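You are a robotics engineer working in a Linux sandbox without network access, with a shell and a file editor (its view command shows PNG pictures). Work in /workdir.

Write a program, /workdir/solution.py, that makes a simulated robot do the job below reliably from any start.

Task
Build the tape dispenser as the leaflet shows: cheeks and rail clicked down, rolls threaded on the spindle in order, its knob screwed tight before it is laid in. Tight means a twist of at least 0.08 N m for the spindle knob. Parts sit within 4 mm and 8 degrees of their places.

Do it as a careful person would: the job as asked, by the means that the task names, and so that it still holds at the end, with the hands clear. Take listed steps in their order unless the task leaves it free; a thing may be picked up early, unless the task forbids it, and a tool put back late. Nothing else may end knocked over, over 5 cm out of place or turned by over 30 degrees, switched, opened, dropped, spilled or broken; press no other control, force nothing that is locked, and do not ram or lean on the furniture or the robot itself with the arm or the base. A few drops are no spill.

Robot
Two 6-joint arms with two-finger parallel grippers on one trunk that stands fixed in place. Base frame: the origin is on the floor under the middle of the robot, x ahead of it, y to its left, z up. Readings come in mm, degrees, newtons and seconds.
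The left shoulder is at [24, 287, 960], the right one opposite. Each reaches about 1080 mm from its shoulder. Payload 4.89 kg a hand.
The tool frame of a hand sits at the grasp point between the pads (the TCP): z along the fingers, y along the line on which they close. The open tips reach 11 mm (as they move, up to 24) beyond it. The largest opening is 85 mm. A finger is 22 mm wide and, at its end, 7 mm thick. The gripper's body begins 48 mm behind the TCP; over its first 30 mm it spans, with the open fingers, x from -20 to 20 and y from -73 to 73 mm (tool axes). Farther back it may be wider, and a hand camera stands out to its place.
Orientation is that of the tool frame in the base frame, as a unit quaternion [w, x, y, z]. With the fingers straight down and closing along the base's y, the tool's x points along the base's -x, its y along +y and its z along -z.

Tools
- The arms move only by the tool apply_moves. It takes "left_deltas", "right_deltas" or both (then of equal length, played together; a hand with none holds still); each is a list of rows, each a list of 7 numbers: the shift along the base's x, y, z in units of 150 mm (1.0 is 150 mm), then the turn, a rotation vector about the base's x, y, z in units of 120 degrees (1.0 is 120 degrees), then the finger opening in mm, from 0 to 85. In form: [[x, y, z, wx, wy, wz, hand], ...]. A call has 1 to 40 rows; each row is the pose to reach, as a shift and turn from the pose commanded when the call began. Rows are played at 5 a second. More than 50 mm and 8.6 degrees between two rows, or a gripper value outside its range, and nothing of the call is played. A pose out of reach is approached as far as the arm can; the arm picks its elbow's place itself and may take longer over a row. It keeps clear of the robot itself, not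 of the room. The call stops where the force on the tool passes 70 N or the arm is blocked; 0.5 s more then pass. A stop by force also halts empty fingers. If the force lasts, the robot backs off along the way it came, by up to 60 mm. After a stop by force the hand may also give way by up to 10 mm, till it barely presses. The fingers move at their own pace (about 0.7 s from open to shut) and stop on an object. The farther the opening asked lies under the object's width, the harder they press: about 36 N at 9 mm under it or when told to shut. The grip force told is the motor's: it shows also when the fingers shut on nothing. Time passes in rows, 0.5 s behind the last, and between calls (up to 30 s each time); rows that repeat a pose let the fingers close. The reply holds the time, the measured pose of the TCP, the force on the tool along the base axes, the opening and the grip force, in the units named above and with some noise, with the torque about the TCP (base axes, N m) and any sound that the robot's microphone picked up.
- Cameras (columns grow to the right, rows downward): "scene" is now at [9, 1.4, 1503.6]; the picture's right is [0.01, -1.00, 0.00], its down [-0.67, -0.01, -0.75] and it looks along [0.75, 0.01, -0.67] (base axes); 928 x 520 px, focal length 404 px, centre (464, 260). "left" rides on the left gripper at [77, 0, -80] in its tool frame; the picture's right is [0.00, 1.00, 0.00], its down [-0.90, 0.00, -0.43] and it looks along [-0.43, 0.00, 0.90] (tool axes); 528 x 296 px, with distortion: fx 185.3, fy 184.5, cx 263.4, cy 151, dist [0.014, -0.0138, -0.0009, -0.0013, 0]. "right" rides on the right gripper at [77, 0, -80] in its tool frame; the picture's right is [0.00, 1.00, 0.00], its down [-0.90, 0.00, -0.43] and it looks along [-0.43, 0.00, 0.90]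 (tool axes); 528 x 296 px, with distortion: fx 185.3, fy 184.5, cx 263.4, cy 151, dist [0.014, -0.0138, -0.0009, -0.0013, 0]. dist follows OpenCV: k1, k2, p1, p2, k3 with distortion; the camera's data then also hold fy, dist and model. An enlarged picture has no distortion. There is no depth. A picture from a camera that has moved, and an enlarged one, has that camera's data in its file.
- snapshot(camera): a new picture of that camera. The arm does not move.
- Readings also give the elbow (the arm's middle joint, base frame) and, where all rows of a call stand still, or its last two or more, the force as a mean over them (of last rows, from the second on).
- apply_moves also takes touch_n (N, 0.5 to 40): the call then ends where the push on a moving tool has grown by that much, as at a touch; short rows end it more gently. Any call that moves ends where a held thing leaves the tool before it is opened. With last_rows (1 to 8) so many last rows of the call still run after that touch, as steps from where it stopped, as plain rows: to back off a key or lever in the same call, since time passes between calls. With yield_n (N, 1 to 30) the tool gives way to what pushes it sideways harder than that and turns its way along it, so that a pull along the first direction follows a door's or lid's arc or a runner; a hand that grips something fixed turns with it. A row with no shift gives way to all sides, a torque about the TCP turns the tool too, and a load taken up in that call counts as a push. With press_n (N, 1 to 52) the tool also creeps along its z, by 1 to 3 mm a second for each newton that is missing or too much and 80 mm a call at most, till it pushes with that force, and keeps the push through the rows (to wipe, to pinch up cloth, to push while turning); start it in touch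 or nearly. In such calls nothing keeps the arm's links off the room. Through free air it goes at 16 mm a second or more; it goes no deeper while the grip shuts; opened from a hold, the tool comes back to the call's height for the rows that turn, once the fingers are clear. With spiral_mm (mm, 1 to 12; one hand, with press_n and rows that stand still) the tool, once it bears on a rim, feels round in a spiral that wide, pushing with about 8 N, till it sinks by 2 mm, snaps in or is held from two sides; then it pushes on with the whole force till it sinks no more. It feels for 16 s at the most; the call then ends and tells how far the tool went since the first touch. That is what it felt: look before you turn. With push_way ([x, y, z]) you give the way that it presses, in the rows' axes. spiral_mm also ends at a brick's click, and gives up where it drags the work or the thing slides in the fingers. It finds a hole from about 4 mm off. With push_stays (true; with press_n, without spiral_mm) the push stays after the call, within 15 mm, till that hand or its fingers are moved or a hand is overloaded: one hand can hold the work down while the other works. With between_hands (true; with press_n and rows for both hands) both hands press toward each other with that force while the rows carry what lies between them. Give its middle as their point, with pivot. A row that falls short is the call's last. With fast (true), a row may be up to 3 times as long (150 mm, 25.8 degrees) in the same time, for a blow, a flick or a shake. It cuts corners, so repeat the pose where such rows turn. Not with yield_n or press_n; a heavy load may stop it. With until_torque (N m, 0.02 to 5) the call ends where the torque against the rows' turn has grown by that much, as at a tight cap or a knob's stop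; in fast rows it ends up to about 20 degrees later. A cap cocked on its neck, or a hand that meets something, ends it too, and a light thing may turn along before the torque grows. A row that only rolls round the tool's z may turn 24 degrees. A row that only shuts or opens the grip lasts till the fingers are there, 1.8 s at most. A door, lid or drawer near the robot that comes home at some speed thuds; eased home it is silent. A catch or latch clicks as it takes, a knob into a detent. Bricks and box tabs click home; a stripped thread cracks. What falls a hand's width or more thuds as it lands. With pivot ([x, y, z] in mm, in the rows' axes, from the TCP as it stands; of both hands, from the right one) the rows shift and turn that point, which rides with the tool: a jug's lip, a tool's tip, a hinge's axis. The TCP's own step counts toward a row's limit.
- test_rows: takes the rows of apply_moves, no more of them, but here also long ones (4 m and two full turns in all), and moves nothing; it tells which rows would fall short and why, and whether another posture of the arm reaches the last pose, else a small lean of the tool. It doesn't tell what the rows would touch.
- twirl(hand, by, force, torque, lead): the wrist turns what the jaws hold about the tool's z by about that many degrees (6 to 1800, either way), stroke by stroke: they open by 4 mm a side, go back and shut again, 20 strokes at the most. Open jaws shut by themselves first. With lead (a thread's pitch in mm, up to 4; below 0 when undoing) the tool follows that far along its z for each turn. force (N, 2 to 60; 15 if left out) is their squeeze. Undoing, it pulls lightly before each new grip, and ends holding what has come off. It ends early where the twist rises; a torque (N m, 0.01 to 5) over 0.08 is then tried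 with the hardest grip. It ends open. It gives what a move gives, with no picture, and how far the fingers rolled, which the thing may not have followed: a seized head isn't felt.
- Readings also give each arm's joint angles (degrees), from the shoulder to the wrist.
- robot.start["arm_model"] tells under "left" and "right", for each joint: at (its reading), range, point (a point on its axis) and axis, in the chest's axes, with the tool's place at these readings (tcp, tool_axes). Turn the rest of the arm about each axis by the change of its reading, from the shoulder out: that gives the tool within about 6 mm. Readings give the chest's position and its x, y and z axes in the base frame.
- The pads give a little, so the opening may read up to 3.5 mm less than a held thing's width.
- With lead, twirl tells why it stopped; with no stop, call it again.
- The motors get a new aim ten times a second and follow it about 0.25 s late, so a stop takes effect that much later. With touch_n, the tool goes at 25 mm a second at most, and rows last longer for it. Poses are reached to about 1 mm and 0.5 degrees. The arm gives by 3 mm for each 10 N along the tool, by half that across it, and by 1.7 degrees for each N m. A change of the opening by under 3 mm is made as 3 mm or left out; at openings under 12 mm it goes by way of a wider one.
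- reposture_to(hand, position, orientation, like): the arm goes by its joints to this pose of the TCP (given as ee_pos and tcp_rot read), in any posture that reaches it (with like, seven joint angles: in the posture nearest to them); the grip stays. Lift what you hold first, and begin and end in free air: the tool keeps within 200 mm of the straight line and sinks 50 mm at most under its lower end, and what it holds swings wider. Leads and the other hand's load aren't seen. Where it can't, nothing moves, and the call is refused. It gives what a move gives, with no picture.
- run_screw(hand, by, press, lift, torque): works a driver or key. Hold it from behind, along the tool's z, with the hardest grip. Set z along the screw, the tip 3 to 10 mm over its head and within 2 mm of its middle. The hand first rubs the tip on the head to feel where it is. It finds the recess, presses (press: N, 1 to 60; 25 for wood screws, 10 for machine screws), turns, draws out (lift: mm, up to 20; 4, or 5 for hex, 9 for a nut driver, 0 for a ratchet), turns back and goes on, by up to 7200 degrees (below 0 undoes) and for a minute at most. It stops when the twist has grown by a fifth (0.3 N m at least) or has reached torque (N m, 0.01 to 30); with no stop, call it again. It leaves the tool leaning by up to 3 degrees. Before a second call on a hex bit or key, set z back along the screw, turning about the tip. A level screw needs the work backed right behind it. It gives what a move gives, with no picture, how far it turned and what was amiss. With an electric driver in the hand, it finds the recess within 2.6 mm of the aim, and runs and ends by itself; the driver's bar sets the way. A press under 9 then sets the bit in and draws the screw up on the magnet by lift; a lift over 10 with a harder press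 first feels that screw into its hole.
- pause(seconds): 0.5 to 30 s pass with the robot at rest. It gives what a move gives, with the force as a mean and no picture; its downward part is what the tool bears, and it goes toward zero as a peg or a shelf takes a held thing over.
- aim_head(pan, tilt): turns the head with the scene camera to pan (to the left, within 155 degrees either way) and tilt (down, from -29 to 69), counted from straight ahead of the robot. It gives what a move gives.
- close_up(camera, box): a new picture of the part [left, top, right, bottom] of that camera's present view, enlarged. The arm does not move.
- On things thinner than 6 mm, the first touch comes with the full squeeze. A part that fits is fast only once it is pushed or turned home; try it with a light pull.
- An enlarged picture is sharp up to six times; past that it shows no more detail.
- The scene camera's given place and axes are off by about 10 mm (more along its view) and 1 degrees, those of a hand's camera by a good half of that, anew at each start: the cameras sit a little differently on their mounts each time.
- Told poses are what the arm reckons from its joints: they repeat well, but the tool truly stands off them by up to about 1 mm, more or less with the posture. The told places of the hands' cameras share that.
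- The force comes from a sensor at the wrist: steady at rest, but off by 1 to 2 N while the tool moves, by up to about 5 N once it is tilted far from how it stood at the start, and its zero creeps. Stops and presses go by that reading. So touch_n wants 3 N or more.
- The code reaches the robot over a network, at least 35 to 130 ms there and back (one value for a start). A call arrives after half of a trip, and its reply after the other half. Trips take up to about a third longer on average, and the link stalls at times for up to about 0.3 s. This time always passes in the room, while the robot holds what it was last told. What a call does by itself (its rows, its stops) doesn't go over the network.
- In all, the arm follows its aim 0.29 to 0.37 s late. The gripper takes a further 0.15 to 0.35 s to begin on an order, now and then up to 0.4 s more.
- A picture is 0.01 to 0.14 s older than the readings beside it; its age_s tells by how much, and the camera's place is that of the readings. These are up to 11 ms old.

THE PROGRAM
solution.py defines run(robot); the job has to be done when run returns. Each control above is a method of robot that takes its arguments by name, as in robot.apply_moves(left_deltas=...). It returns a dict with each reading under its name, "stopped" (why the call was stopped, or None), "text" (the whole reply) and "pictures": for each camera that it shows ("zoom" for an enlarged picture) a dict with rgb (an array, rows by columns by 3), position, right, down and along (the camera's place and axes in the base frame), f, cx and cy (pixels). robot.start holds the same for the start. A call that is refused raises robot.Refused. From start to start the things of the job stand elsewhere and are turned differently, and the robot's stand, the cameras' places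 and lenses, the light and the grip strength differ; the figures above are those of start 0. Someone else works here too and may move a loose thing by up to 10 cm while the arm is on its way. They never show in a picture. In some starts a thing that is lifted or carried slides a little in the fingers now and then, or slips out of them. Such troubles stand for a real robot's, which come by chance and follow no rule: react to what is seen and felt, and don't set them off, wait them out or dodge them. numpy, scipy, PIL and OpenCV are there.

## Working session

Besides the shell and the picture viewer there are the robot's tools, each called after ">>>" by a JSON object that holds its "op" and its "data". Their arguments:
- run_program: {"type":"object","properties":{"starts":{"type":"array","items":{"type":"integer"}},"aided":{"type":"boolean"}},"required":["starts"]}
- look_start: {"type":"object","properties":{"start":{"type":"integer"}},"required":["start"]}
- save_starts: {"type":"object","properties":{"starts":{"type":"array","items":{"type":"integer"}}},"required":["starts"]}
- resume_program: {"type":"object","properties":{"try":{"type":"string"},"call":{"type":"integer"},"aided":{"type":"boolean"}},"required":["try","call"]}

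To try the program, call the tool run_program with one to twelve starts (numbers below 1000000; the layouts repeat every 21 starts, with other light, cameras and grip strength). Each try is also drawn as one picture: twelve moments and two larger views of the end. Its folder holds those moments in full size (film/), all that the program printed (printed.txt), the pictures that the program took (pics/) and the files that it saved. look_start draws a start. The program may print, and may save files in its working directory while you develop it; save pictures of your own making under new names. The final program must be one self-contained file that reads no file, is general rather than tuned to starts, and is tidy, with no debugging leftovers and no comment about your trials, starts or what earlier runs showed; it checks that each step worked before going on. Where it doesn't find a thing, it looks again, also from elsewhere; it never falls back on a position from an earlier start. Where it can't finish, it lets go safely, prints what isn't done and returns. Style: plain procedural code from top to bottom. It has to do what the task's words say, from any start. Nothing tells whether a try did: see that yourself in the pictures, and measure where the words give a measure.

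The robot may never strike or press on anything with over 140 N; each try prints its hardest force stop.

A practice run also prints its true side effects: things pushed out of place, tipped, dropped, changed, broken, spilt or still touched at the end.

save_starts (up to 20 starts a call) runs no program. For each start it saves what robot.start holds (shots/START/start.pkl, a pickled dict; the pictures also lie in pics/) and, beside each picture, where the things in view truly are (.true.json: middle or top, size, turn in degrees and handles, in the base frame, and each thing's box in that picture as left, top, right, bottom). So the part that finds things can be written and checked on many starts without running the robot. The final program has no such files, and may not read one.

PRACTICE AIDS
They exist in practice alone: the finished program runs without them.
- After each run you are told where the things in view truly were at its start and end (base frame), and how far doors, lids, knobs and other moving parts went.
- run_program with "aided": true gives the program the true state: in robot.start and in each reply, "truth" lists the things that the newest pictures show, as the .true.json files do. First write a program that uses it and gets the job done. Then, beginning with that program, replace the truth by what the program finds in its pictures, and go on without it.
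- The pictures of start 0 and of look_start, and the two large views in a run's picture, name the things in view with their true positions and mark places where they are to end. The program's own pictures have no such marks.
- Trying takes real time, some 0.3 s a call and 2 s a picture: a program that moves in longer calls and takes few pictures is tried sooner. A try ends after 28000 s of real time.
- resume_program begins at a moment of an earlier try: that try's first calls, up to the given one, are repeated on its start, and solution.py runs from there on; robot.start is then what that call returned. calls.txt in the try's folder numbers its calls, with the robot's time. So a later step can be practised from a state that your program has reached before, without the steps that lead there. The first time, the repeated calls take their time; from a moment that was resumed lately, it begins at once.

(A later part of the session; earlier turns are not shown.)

View /workdir/runs/032_start13/film.png

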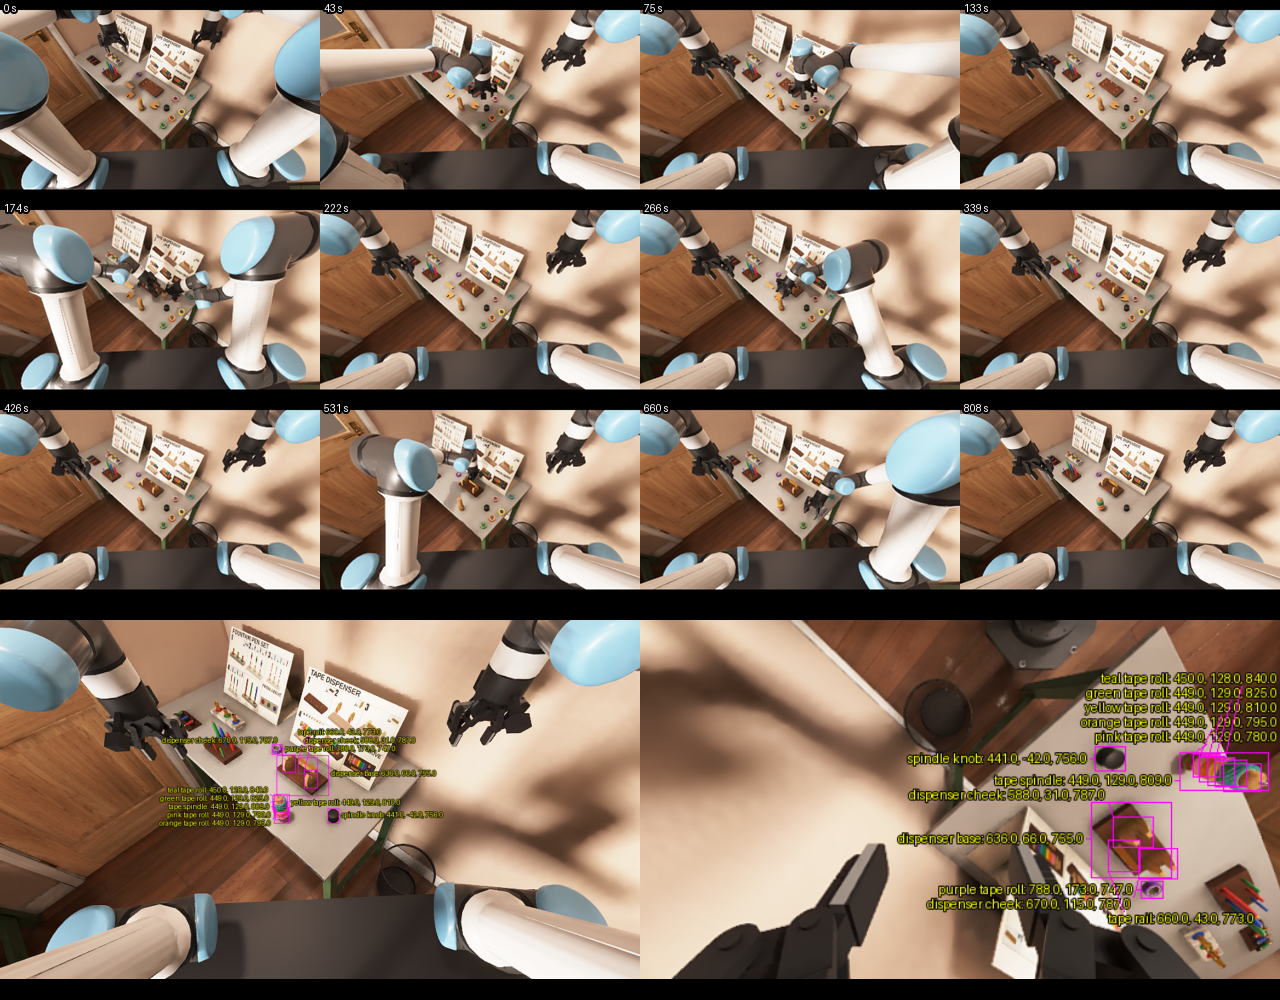

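```bash
cd /workdir; ls; wc -l src/*; cat src/10_head* src/20_shapes*
```

```text
build.py
dev
exp
pics
runs
shots
solution.py
src
start0
survey
tmp
   106 src/10_head.py
   144 src/20_shapes.py
   137 src/30_arm.py
   123 src/40_motion.py
   216 src/50_vision.py
   219 src/55_search.py
   393 src/60_look.py
   297 src/70_grasp.py
   127 src/75_arrange.py
   391 src/80_steps.py
    75 src/90_run.py
  2228 total
"""Builds the tape dispenser: cheeks, rail, rolls, knob, then the spindle is laid in.

Lengths are in mm and angles in degrees. A pose is a 4 x 4 matrix in the robot's base frame.
`job` holds all that is known: the last readings, where things lie and what the hands hold.
"""
from functools import lru_cache
from itertools import product
from types import SimpleNamespace

import cv2
import numpy as np
from scipy import ndimage
from scipy.optimize import least_squares, linear_sum_assignment
from scipy.spatial.distance import cdist
from scipy.spatial.transform import Rotation

HANDS = ("left", "right")
OTHER = {"left": "right", "right": "left"}
X, Y, Z = np.eye(3)


class Setback(Exception):
    """A step did not work out; the text says why."""


def supposing(job, **changes):
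    """The job as it would be with some items of its tables changed; None takes a thing off the table."""
    trial = SimpleNamespace(**{key: {**value, **changes[key]} if key in changes else value
                               for key, value in vars(job).items()})
    trial.things = {name: pose for name, pose in trial.things.items() if pose is not None}
    return trial


def without(job, names):
    return supposing(job, things=dict.fromkeys(names))


def waver(job, count=None):
    """Added to the worth of choices after a setback, so that the same thing isn't tried over and over."""
    return job.chance.uniform(0, 0.3 * min(job.setbacks, 2), count)


# ---------------------------------------------------------------- poses

def unit(vectors):
    vectors = np.asarray(vectors, float)
    return vectors / np.maximum(np.linalg.norm(vectors, axis=-1, keepdims=True), 1e-9)


def shift(x=0.0, y=0.0, z=0.0):
    pose = np.eye(4)
    pose[:3, 3] = x, y, z
    return pose


def turn(axis, degrees=1.0):
    pose = np.eye(4)
    pose[:3, :3] = cv2.Rodrigues(np.radians(degrees) * np.asarray(axis, float))[0]
    return pose


def nudge(six):
    """The pose for three shifts and a rotation vector."""
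    return shift(*six[:3]) @ turn(six[3:])


def backed(tools, distance):
    return tools @ shift(z=-distance)


def raised(poses, height):
    return shift(z=height) @ poses


def inverse(pose):
    return np.linalg.inv(pose)


def place(pose, points):
    """Points carried by a pose, or by each of many poses."""
    turned = np.asarray(points, float) @ np.swapaxes(pose[..., :3, :3], -1, -2)
    return turned + (pose[..., None, :3, 3] if pose.ndim > 2 else pose[:3, 3])


def step_between(start, end):
    """Shift and rotation vector, along the base axes, that lead from one pose to another."""
    rotation = Rotation.from_matrix(end[..., :3, :3] @ np.swapaxes(start[..., :3, :3], -1, -2))
    return end[..., :3, 3] - start[..., :3, 3], rotation.as_rotvec(degrees=True)


def apart(start, end):
    """Distance and angle between two poses."""
    return [np.linalg.norm(step, axis=-1) for step in step_between(start, end)]


def straight(start, end, spacing=5.0):
    """Poses on the straight way from one pose to another."""
    move, spin = step_between(start, end)
    count = int(max(np.linalg.norm(move), 3 * np.linalg.norm(spin)) / spacing) + 2
    shares = np.linspace(0, 1, count)[:, None]
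    poses = np.tile(start, (count, 1, 1))
    poses[:, :3, :3] = Rotation.from_rotvec(shares * spin, degrees=True).as_matrix() @ start[:3, :3]
    poses[:, :3, 3] += shares * move
    return poses


# ---------------------------------------------------------------- shapes

def prism(outline, low, high, frame=np.eye(4), plain=False):
    """An outline in x and y, drawn out along z. A plain solid lacks the thing's own colour."""
    outline = np.array(outline, float)
    return SimpleNamespace(outline=outline, round=False, frame=frame, plain=plain,
                           low=np.append(outline.min(0), low), high=np.append(outline.max(0), high))


def block(xs, ys, zs, frame=np.eye(4), plain=False):
    return prism([(xs[0], ys[0]), (xs[1], ys[0]), (xs[1], ys[1]), (xs[0], ys[1])], *zs, frame, plain)


def lathe(outline, frame=np.eye(4), plain=False):
    """An outline of (radius, height) points, turned round z."""
    outline = np.array(outline, float)
    radius, top = outline.max(0)
    return SimpleNamespace(outline=outline, round=True, frame=frame, plain=plain,
                           low=np.array([-radius, -radius, outline[:, 1].min()]),
                           high=np.array([radius, radius, top]))


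ROLLS = ["roll pink", "roll orange", "roll yellow", "roll green", "roll teal", "roll purple"]
CHEEKS = ["cheek one", "cheek two"]
LEAFLETS = ["leaflet one", "leaflet two"]
PARTS = ["base", "spindle", *CHEEKS, "rail", "knob", *ROLLS]
TABLE_HEIGHT = 740.0
BASE_TOP = 20.5
PEG_HEIGHT = 10.5
PEGS = [(-59.25, -6), (-59.25, 26), (59.25, -6), (59.25, 26), (-30, -33), (30, -33)]
SEATS = {"cheek": [shift(x, 10, BASE_TOP) @ turn(Z, 90) for x in (-59.25, 59.25)],
         "rail": [shift(0, -33, BASE_TOP)]}
ROLL_HEIGHT = 15.0
FLANGE_TOP = 33.0
BARREL_TOP = 125.5
STUD_TOP = 138.0
CRADLE = shift(-79.25, 10, BASE_TOP + 36) @ turn(Y, 90)
LEAN = turn(Y, 28) @ turn(Z, -90) @ turn(X, 90)
CHEEK_SIDE = [(27, 0), (27, 30), (17, 52), (9.5, 52), (6.5, 47.3), (6.5, 30)]
SPINDLE_FOOT = [(0, 0), (18, 0), (18, 11), (5.8, 11), (5.8, 29), (19, 29), (19, FLANGE_TOP)]
KNOB_OUTLINE = [(0, 0), (19, 0), (19, 4), (5.8, 4), (5.8, 22), (18.2, 22), (18.2, 32), (0, 33)]
SHAPES = {
    "table": [block((-300, 300), (-600, 600), (-30, 0))],
    "wall": [block((300, 400), (-1500, 1500), (-100, 1500))],
    "leaflet": [block((-210, 210), (0, 297), (-2, 0), LEAN), block((0, 190), (-210, 210), (0, 2))],
    "base": [block((-95, 95), (-45, 45), (4, BASE_TOP)), block((-92, 92), (-42, 42), (0, 4), plain=True)]
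    + [lathe([(0, 0), (2.9, 0), (2.9, PEG_HEIGHT), (0, PEG_HEIGHT)], shift(*peg, BASE_TOP), True) for peg in PEGS],
    "cheek": [prism(CHEEK_SIDE + [(-x, z) for x, z in CHEEK_SIDE[::-1]], -7, 7, turn(X, 90))],
    "rail": [block((-45, 45), (-7, 7), (0, 24))],
    "roll": [lathe([(inner, 0), (outer, 0), (outer, ROLL_HEIGHT), (inner, ROLL_HEIGHT)], plain=inner < 15)
             for inner, outer in ((14.8, 16.2), (16.2, 22))],
    "spindle": [lathe(SPINDLE_FOOT + [(14.1, FLANGE_TOP), (14.1, 122.3), (12, BARREL_TOP), (0, BARREL_TOP)]),
                lathe([(0, BARREL_TOP), (2.8, BARREL_TOP), (2.8, STUD_TOP - 1), (0, STUD_TOP)], plain=True)],
    "knob": [lathe(KNOB_OUTLINE)],
}
STANDING, LYING, ON_END, UPENDED = np.eye(4), turn(X, 90), turn(Y, 90), turn(X, 180)
# the ways in which a thing can rest, each with the turn about the upright after which it looks the same
RESTS = {"base": [(STANDING, 360)],
         "cheek": [(LYING, 360), (STANDING, 180), (UPENDED, 180), (ON_END, 360)],
         "rail": [(LYING, 180), (STANDING, 180), (ON_END, 180)],
         "roll": [(STANDING, 1), (LYING, 180)],
         "spindle": [(STANDING, 1), (LYING, 360)],
         "knob": [(STANDING, 1), (LYING, 360), (UPENDED, 1)]}


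def kind_of(name):
    """Things are named by their kind and, if there are several, a second word: "roll pink"."""
    return name.split()[0]


def outline_distance(outline, points, on_axis):
    """Signed distance from flat points to a closed outline; a side on the turning axis is no surface."""
    start, side = outline, np.roll(outline, -1, 0) - outline
    dx, dy = points[:, :1] - start[:, 0], points[:, 1:] - start[:, 1]
    share = np.clip((dx * side[:, 0] + dy * side[:, 1]) / (side ** 2).sum(1), 0, 1)
    distance = np.hypot(dx - share * side[:, 0], dy - share * side[:, 1])
    if on_axis:
        distance = distance[:, (start[:, 0] > 0) | (side[:, 0] != 0)]
    crossed = ((dy >= 0) != (dy >= side[:, 1])) & ((dx * side[:, 1] - dy * side[:, 0]) * side[:, 1] < 0)
    return np.where(crossed.sum(1) % 2, -1, 1) * distance.min(1)


def distance_to(kind, pose, points, exact_within=30.0):
    """Signed distance from points to a thing; farther off, its solids' boxes stand in for it."""
    nearest = np.full(len(points), np.inf)
    for solid in SHAPES[kind]:
        local = place(inverse(pose @ solid.frame), points)
        beyond = np.maximum(solid.low - local, local - solid.high)
        distance = np.sqrt((np.maximum(beyond, 0) ** 2).sum(1))
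        close = distance < exact_within
        if solid.round:
            flat = np.column_stack([np.hypot(*local[close, :2].T), local[close, 2]])
            distance[close] = outline_distance(solid.outline, flat, True)
        else:
            across, along = outline_distance(solid.outline, local[close, :2], False), beyond[close, 2]
            distance[close] = (np.hypot(np.maximum(across, 0), np.maximum(along, 0))
                               + np.minimum(np.maximum(across, along), 0))
        nearest = np.minimum(nearest, distance)
    return nearest


def along_line(start, end, spacing):
    count = max(1, round(np.linalg.norm(np.subtract(end, start)) / spacing))
    return np.array(start) + np.outer((np.arange(count) + 0.5) / count, np.subtract(end, start))


def ring(radius, height, spacing):
    angles = np.linspace(0, 2 * np.pi, max(6, round(2 * np.pi * radius / spacing)), endpoint=False)
    return np.column_stack([radius * np.cos(angles), radius * np.sin(angles), np.full(len(angles), height)])


@lru_cache(None)
def skin(kind, spacing):
    """Points all over a thing's surface, and which of them have the thing's own colour."""
    points, coloured = [], []
    for solid in SHAPES[kind]:
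        sides = zip(solid.outline, np.roll(solid.outline, -1, 0))
        rim = np.vstack([solid.outline] + [along_line(start, end, spacing) for start, end in sides])
        if solid.round:
            local = np.vstack([ring(radius, height, spacing) for radius, height in rim if radius > 0])
        else:
            xs, ys, zs = [np.linspace(low, high, int((high - low) / spacing) + 2)
                          for low, high in zip(solid.low, solid.high)]
            face = np.array(list(product(xs, ys)))
            face = face[outline_distance(solid.outline, face, False) < 0]
            local = np.array([(*p, z) for z in zs for p in rim] + [(*p, z) for z in zs[[0, -1]] for p in face])
        points.append(place(solid.frame, local))
        coloured.append(np.full(len(local), not solid.plain))
    return np.vstack(points), np.concatenate(coloured)


@lru_cache(None)
def bounds_of(kind):
    """The lowest and the highest corner of the box round a thing."""
    corners = np.vstack([place(solid.frame, list(product(*zip(solid.low, solid.high)))) for solid in SHAPES[kind]])
    return np.array([corners.min(0), corners.max(0)])


def middle_of(kind):
    return bounds_of(kind).mean(0)


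def lowest_of(kind, pose):
    return place(pose, skin(kind, 5.0)[0])[:, 2].min()
```

```bash
cd /workdir; cat src/30_arm* src/40_motion*
```

```text
# ---------------------------------------------------------------- the arms and what they could hit

SHOULDER = np.array([60.0, 420.0, 960.0])
MIRROR = {"left": np.eye(4), "right": np.diag([1.0, -1.0, 1.0, 1.0])}
JOINT_LOW = np.array([-165, -90, 14, -60, 22, -170])
JOINT_HIGH = np.array([165, 107, 158, 267, 158, 170])
PARKED = np.array([-8.0, -22.0, 112.0, 90.0, 90.0, -8.0])
HAND_CAMERA = shift(77, 0, -80) @ turn(Y, -25.5) @ turn(Z, 90)
WORKING_WIDTH = 760.0
UPWARD = 0.25
CLUTTER_CORNER = np.array([-400.0, -700.0, 0.0])
CLUTTER_CELL = 8.0


def arm_at(hand, joints):
    """For rows of six joint angles: the tool's poses, and the middles and radii of balls that fill the links."""
    pan, lift, bend, pitch, yaw, roll = np.radians(np.atleast_2d(joints)).T[..., None]
    out = np.cos(pan) * X - np.sin(pan) * Y
    side = np.sin(pan) * X + np.cos(pan) * Y
    shoulder = SHOULDER - 138 * side
    elbow = shoulder + 425 * (np.sin(lift) * out + np.cos(lift) * Z)
    wrist = elbow + 131 * side + 392 * (np.sin(lift + bend) * out + np.cos(lift + bend) * Z)
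    link = np.cos(lift + bend - pitch) * out - np.sin(lift + bend - pitch) * Z
    z = np.sin(yaw) * np.cross(side, link) - np.cos(yaw) * side
    x = np.sin(roll) * np.cross(z, link) - np.cos(roll) * link
    bent, flange = wrist - 127 * side, wrist - 127 * side + 100 * link
    tools = np.tile(np.eye(4), (len(z), 1, 1))
    tools[:, :3] = np.stack([x, np.cross(z, x), z, flange + 242 * z], -1)
    limbs = [(shoulder, elbow, 6, 75), (elbow + 131 * side, wrist, 8, 54), (wrist + 22 * side, wrist, 2, 68),
             (wrist - 40 * side, bent, 3, 54), (bent - 22 * link, flange, 3, 54), (flange - 22 * z, flange + 40 * z, 2, 54)]
    middles = np.concatenate([np.linspace(start, end, count, axis=1) for start, end, count, _ in limbs], 1)
    radii = np.concatenate([np.full(count, radius) for _, _, count, radius in limbs])
    return MIRROR[hand] @ tools @ MIRROR[hand], middles @ MIRROR[hand][:3, :3], radii


def joints_for(hand, tools):
    """Joint angles for tool poses, elbow up and wrist unflipped; not-a-number where out of reach."""
    tools = MIRROR[hand] @ np.reshape(tools, (-1, 4, 4)) @ MIRROR[hand]
    x, z = tools[:, :3, 0], tools[:, :3, 2]
    flange = tools[:, :3, 3] - 242 * z - SHOULDER
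    with np.errstate(invalid="ignore"):
        pan = -np.arctan2(flange[:, 1], flange[:, 0]) - np.arcsin(134 / np.hypot(flange[:, 0], flange[:, 1]))
        out = np.outer(np.cos(pan), X) - np.outer(np.sin(pan), Y)
        side = np.cross(Z, out)
        link = unit(np.cross(z, side))
        wrist = flange - 100 * link
        ahead, height = (wrist * out).sum(1), wrist[:, 2]
        bend = np.arccos((ahead ** 2 + height ** 2 - 425 ** 2 - 392 ** 2) / (2 * 425 * 392))
        lift = np.arctan2(ahead, height) - np.arctan2(392 * np.sin(bend), 425 + 392 * np.cos(bend))
        pitch = (lift + bend + np.arctan2(link[:, 2], (link * out).sum(1)) + 1.35) % (2 * np.pi) - 1.35
        yaw = np.arccos(-(z * side).sum(1))
        roll = np.arctan2((x * np.cross(z, link)).sum(1), -(x * link).sum(1))
    return np.degrees(np.column_stack([pan, lift, bend, pitch, yaw, roll]))


def joint_room(joints):
    """How far the nearest joint is from its limit; below zero where a pose is out of reach."""
    return np.nan_to_num(np.minimum(joints - JOINT_LOW, JOINT_HIGH - joints).min(-1), nan=-99.0)


def tip_reach(opening):
    """How far the fingertips stand beyond the tool's grasp point."""
    return np.sqrt(57 ** 2 - (opening / 2 - 5.5) ** 2) - 32.4


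@lru_cache(None)
def gripper_balls(opening):
    """Rows of x, y, z and radius in the tool's frame; the first 30 fill the pads."""
    tip, half = tip_reach(opening), opening / 2
    swing = np.radians(46 * (1 - opening / 85) - 7)
    knuckle = (30.6 + 31.7 * np.cos(swing), -83.5 + 31.7 * np.sin(swing))
    chain = [(30.6, -83.5), knuckle, (half + 25.7, tip - 51), (half + 9, tip - 30)]
    outer = np.vstack([np.linspace(start, end, 4)[:3] for start, end in zip(chain, chain[1:])])
    inner = np.linspace((17, -70), (half + 9, tip - 45), 3)
    pads = [(x, half + 3.5, tip - back, 3.5) for x in (-7.5, 0, 7.5) for back in (3.5, 10, 17, 24, 31)]
    rest = [(x, half + 6.8, tip - back, 6.8) for x in (-5, 5) for back in (13, 22, 31)]
    rest += [(x, y, z, 9.5) for x in (-6, 6) for y, z in outer] + [(x, y, z, 9.5) for x in (-11, 11) for y, z in inner]
    rest += [(0, 15, -69, 21)]
    body = [(*point, 21) for point in ring(22, -94, 18)] + [(0, 0, z, 45) for z in (-115, -145, -175)]
    body += [(-42, 0, -92, 19), (-42, 0, -110, 19), (55, 0, -100, 21), (78, 0, -97, 24)]
    pads, rest = np.array(pads), np.array(rest)
    return np.vstack([pads, pads * [1, -1, 1, 1], rest, rest * [1, -1, 1, 1], body])


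def robot_balls(hand, tools, opening, load=None):
    """Middles and radii of balls that fill an arm, its gripper and its load, for each tool pose."""
    balls = gripper_balls(round(opening))
    if load:
        points = place(load.grip, skin(kind_of(load.name), 9.0)[0])
        balls = np.vstack([balls, np.column_stack([points, np.zeros(len(points))])])
    _, links, radii = arm_at(hand, np.nan_to_num(joints_for(hand, tools)))
    middles = np.concatenate([place(np.reshape(tools, (-1, 4, 4)), balls[:, :3]), links], 1)
    return middles, np.concatenate([balls[:, 3], radii])


def robot_now(job, hand):
    middles, radii = robot_balls(hand, job.tool[hand], job.opening[hand], job.load[hand])
    return middles[0], radii


def room_at(job, points, skip=()):
    """Distance from points to the nearest thing on the table, the table itself or the wall."""
    room = np.full(len(points), 200.0)
    spare = {"leaflet": -6 if job.cramped else 6, "wall": 30, "table": job.headroom}
    for name, pose in job.things.items():
        kind = kind_of(name)
        if name in skip:
            continue
        near = slice(None)
        if kind not in ("table", "wall", "leaflet"):
            near = np.abs(points - pose[:3, 3]).max(1) < 260
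        room[near] = np.minimum(room[near], distance_to(kind, pose, points[near]) - spare.get(kind, 0))
    if job.clutter is not None:
        cells = (place(inverse(job.things["table"]), points) - CLUTTER_CORNER) / CLUTTER_CELL
        room = np.minimum(room, ndimage.map_coordinates(job.clutter, cells.T, order=1, cval=200.0))
    return room


def clearance(job, hand, tools, opening, load=None, skip=(), alone=False):
    """For each tool pose, how far the arm and its load keep from all else; below zero if it can't be taken."""
    tools = np.reshape(tools, (-1, 4, 4))
    clear = np.full(len(tools), -99.0)
    reached = np.flatnonzero(joint_room(joints_for(hand, tools)) > 0)
    others, other_radii = robot_now(job, OTHER[hand])
    for batch in np.array_split(reached, len(reached) // 100 + 1) if len(reached) else []:
        middles, radii = robot_balls(hand, tools[batch], opening, load)
        points = middles.reshape(-1, 3)
        room = np.minimum(room_at(job, points, skip), WORKING_WIDTH - np.abs(points[:, 1]))
        trunk = np.hypot(np.maximum(points[:, 0] - 60, 0), np.maximum(np.abs(points[:, 1]) - 60, 0)) - 90
        room = np.where(trunk < 100, np.minimum(room, trunk), room)
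        if not alone:
            near = np.flatnonzero((cdist(points, others[::8]).min(1) < 260))
            room[near] = np.minimum(room[near], (cdist(points[near], others) - other_radii).min(1))
        clear[batch] = (room.reshape(len(batch), -1) - radii - job.girth * (radii > 50)).min(1)
    return clear


# ---------------------------------------------------------------- moving

def note(job, reply):
    """Keeps a reply's readings, and counts the clicks that are heard."""
    job.reply = reply
    job.clicks += any(sound in str(reply.get("heard")) for sound in ("snap", "click"))
    for hand in HANDS:
        w, x, y, z = reply[hand + "_tcp_rot"]
        job.tool[hand] = shift(*reply[hand + "_ee_pos"])
        job.tool[hand][:3, :3] = Rotation.from_quat([x, y, z, w]).as_matrix()
        job.opening[hand] = float(np.clip(reply[hand + "_finger_gap"], 0, 85))
    return reply


def send(job, hand, tools, **options):
    """Plays tool poses as the rows of one call."""
    moves, spins = step_between(job.tool[hand], np.reshape(tools, (-1, 4, 4)))
    rows = np.column_stack([moves / 150, spins / 120, np.full(len(moves), job.asked[hand])])
    return note(job, job.robot.apply_moves(**{hand + "_deltas": rows.tolist()}, **options))


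def paced(path, pace):
    """Poses along a path, at most `pace` mm from each other, closer together at both ends."""
    distances, angles = apart(path[:-1], path[1:])
    spent = np.append(0, np.cumsum(np.maximum(distances / pace, angles / min(7.5, pace / 3)) + 1e-6))
    ramp = min(2.0, spent[-1] / 2)
    times = np.linspace(0, spent[-1] + 2 * ramp, int(spent[-1] + 2 * ramp) + 2)[1:]
    eased = np.interp(times, [0, ramp, 2 * ramp, times[-1] - 2 * ramp + 1e-9, times[-1] - ramp, times[-1]],
                      [0, ramp / 4, ramp, spent[-1] - ramp, spent[-1] - ramp / 4, spent[-1]])
    poses = []
    for position in np.interp(eased, spent, np.arange(len(path))):
        index = min(int(position), len(path) - 2)
        move, spin = step_between(path[index], path[index + 1])
        pose = turn(spin, position - index) @ path[index]
        pose[:3, 3] = path[index, :3, 3] + (position - index) * move
        poses.append(pose)
    return np.array(poses)


def follow(job, hand, path, pace=40.0, **options):
    """Moves along a path and checks that the tool got there. If the arm was held up, it keeps farther off next time."""
    poses = paced(path, pace)
    for batch in np.array_split(poses, len(poses) // 39 + 1):
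        stopped = send(job, hand, [*batch, batch[-1]], **options)["stopped"]
        if stopped:
            job.girth += 8 * ("blocked" in stopped)
            raise Setback(f"the {hand} arm was stopped: {stopped}")
    distance, angle = apart(job.tool[hand], path[-1])
    if distance > 6 or angle > 4:
        job.girth += 8
        raise Setback(f"the {hand} arm fell short by {distance:.0f} mm and {angle:.0f} degrees")


def glide(job, hand, goal, pace=15.0):
    follow(job, hand, straight(job.tool[hand], goal), pace)


def set_fingers(job, hand, opening):
    job.asked[hand] = float(np.clip(opening, 0, 85))
    return send(job, hand, [job.tool[hand]] * 2)


def arc(hand, start, end, height):
    """A way that turns the wrist as its joints would, while the tool rises to a height and goes straight across."""
    first, last = joints_for(hand, np.array([start, end]))
    length = np.linalg.norm(end[:3, 3] - start[:3, 3])
    shares = np.linspace(0, 1, int(max(length / 14, np.abs(last - first).max() / 3)) + 2)[:, None]
    across = arm_at(hand, first + shares * (last - first))[0]
    if height is not None:
        across[:, :3, 3] = start[:3, 3] + shares * (end[:3, 3] - start[:3, 3])
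        across[:, 2, 3] = np.maximum(across[:, 2, 3], height)
    return np.concatenate([straight(start, across[0], 10), across[1:-1], straight(across[-1], end, 10)])


def passable(job, hand, path, margin, rise=0.15):
    """Whether a path keeps a margin from everything; near its ends it may keep as little as they do."""
    joints = joints_for(hand, path)
    if joint_room(joints).min() < -3 or np.abs(np.diff(joints, axis=0)).max() > 20:
        return False
    clear = clearance(job, hand, path, job.opening[hand], job.load[hand])
    gone = np.append(0, np.cumsum(apart(path[:-1], path[1:])[0]))
    wanted = np.minimum(clear[0] + rise * gone, clear[-1] + rise * (gone[-1] - gone)) - 1.5
    return bool(np.all(clear >= np.minimum(wanted, margin)))


def find_way(job, hand, goal):
    """A free path for the tool. A load is carried as low as it can be."""
    start, table = job.tool[hand], job.things["table"][2, 3]
    heights = [table + rise for rise in (0, 60, 90, 120, 160, 200, 250, 320)]
    ways = heights + [None] if job.load[hand] else [None] + heights
    direct = [arc(hand, start, goal, height) for height in ways]
    for path in direct:
        if passable(job, hand, path, 14):
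            return path
    chance = np.random.default_rng(0)
    halfway = joints_for(hand, np.array([start, goal])).mean(0)
    stops = arm_at(hand, halfway + chance.normal(0, [14, 14, 18, 30, 25, 50], (400, 6)))[0]
    stops = stops[(stops[:, 2, 2] < UPWARD) & (clearance(job, hand, stops, job.opening[hand], job.load[hand]) > 25)]
    detours = apart(start, stops)[0] + apart(goal, stops)[0]
    for stop in stops[np.argsort(detours)][:80:2]:
        for height in (None, table + 120):
            path = np.concatenate([arc(hand, start, stop, height), arc(hand, stop, goal, height)])
            if passable(job, hand, path, 10):
                return path
    for path in direct:
        if passable(job, hand, path, 6, 0.03):
            return path
    raise Setback(f"no free way for the {hand} arm")


def travel(job, hand, goal):
    follow(job, hand, find_way(job, hand, goal), 30.0 if job.load[hand] else 45.0)


def park(job, hand):
    """Takes an arm out of the head camera's way, swung outward where there is room for that."""
    goal, wide = arm_at(hand, [PARKED, PARKED + [-28, 8, -6, 2, 0, -28]])[0]
    if clearance(job, hand, wide, 85)[0] > 95:
        goal = wide
    if apart(job.tool[hand], goal)[0] > 10:
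        travel(job, hand, goal)
```

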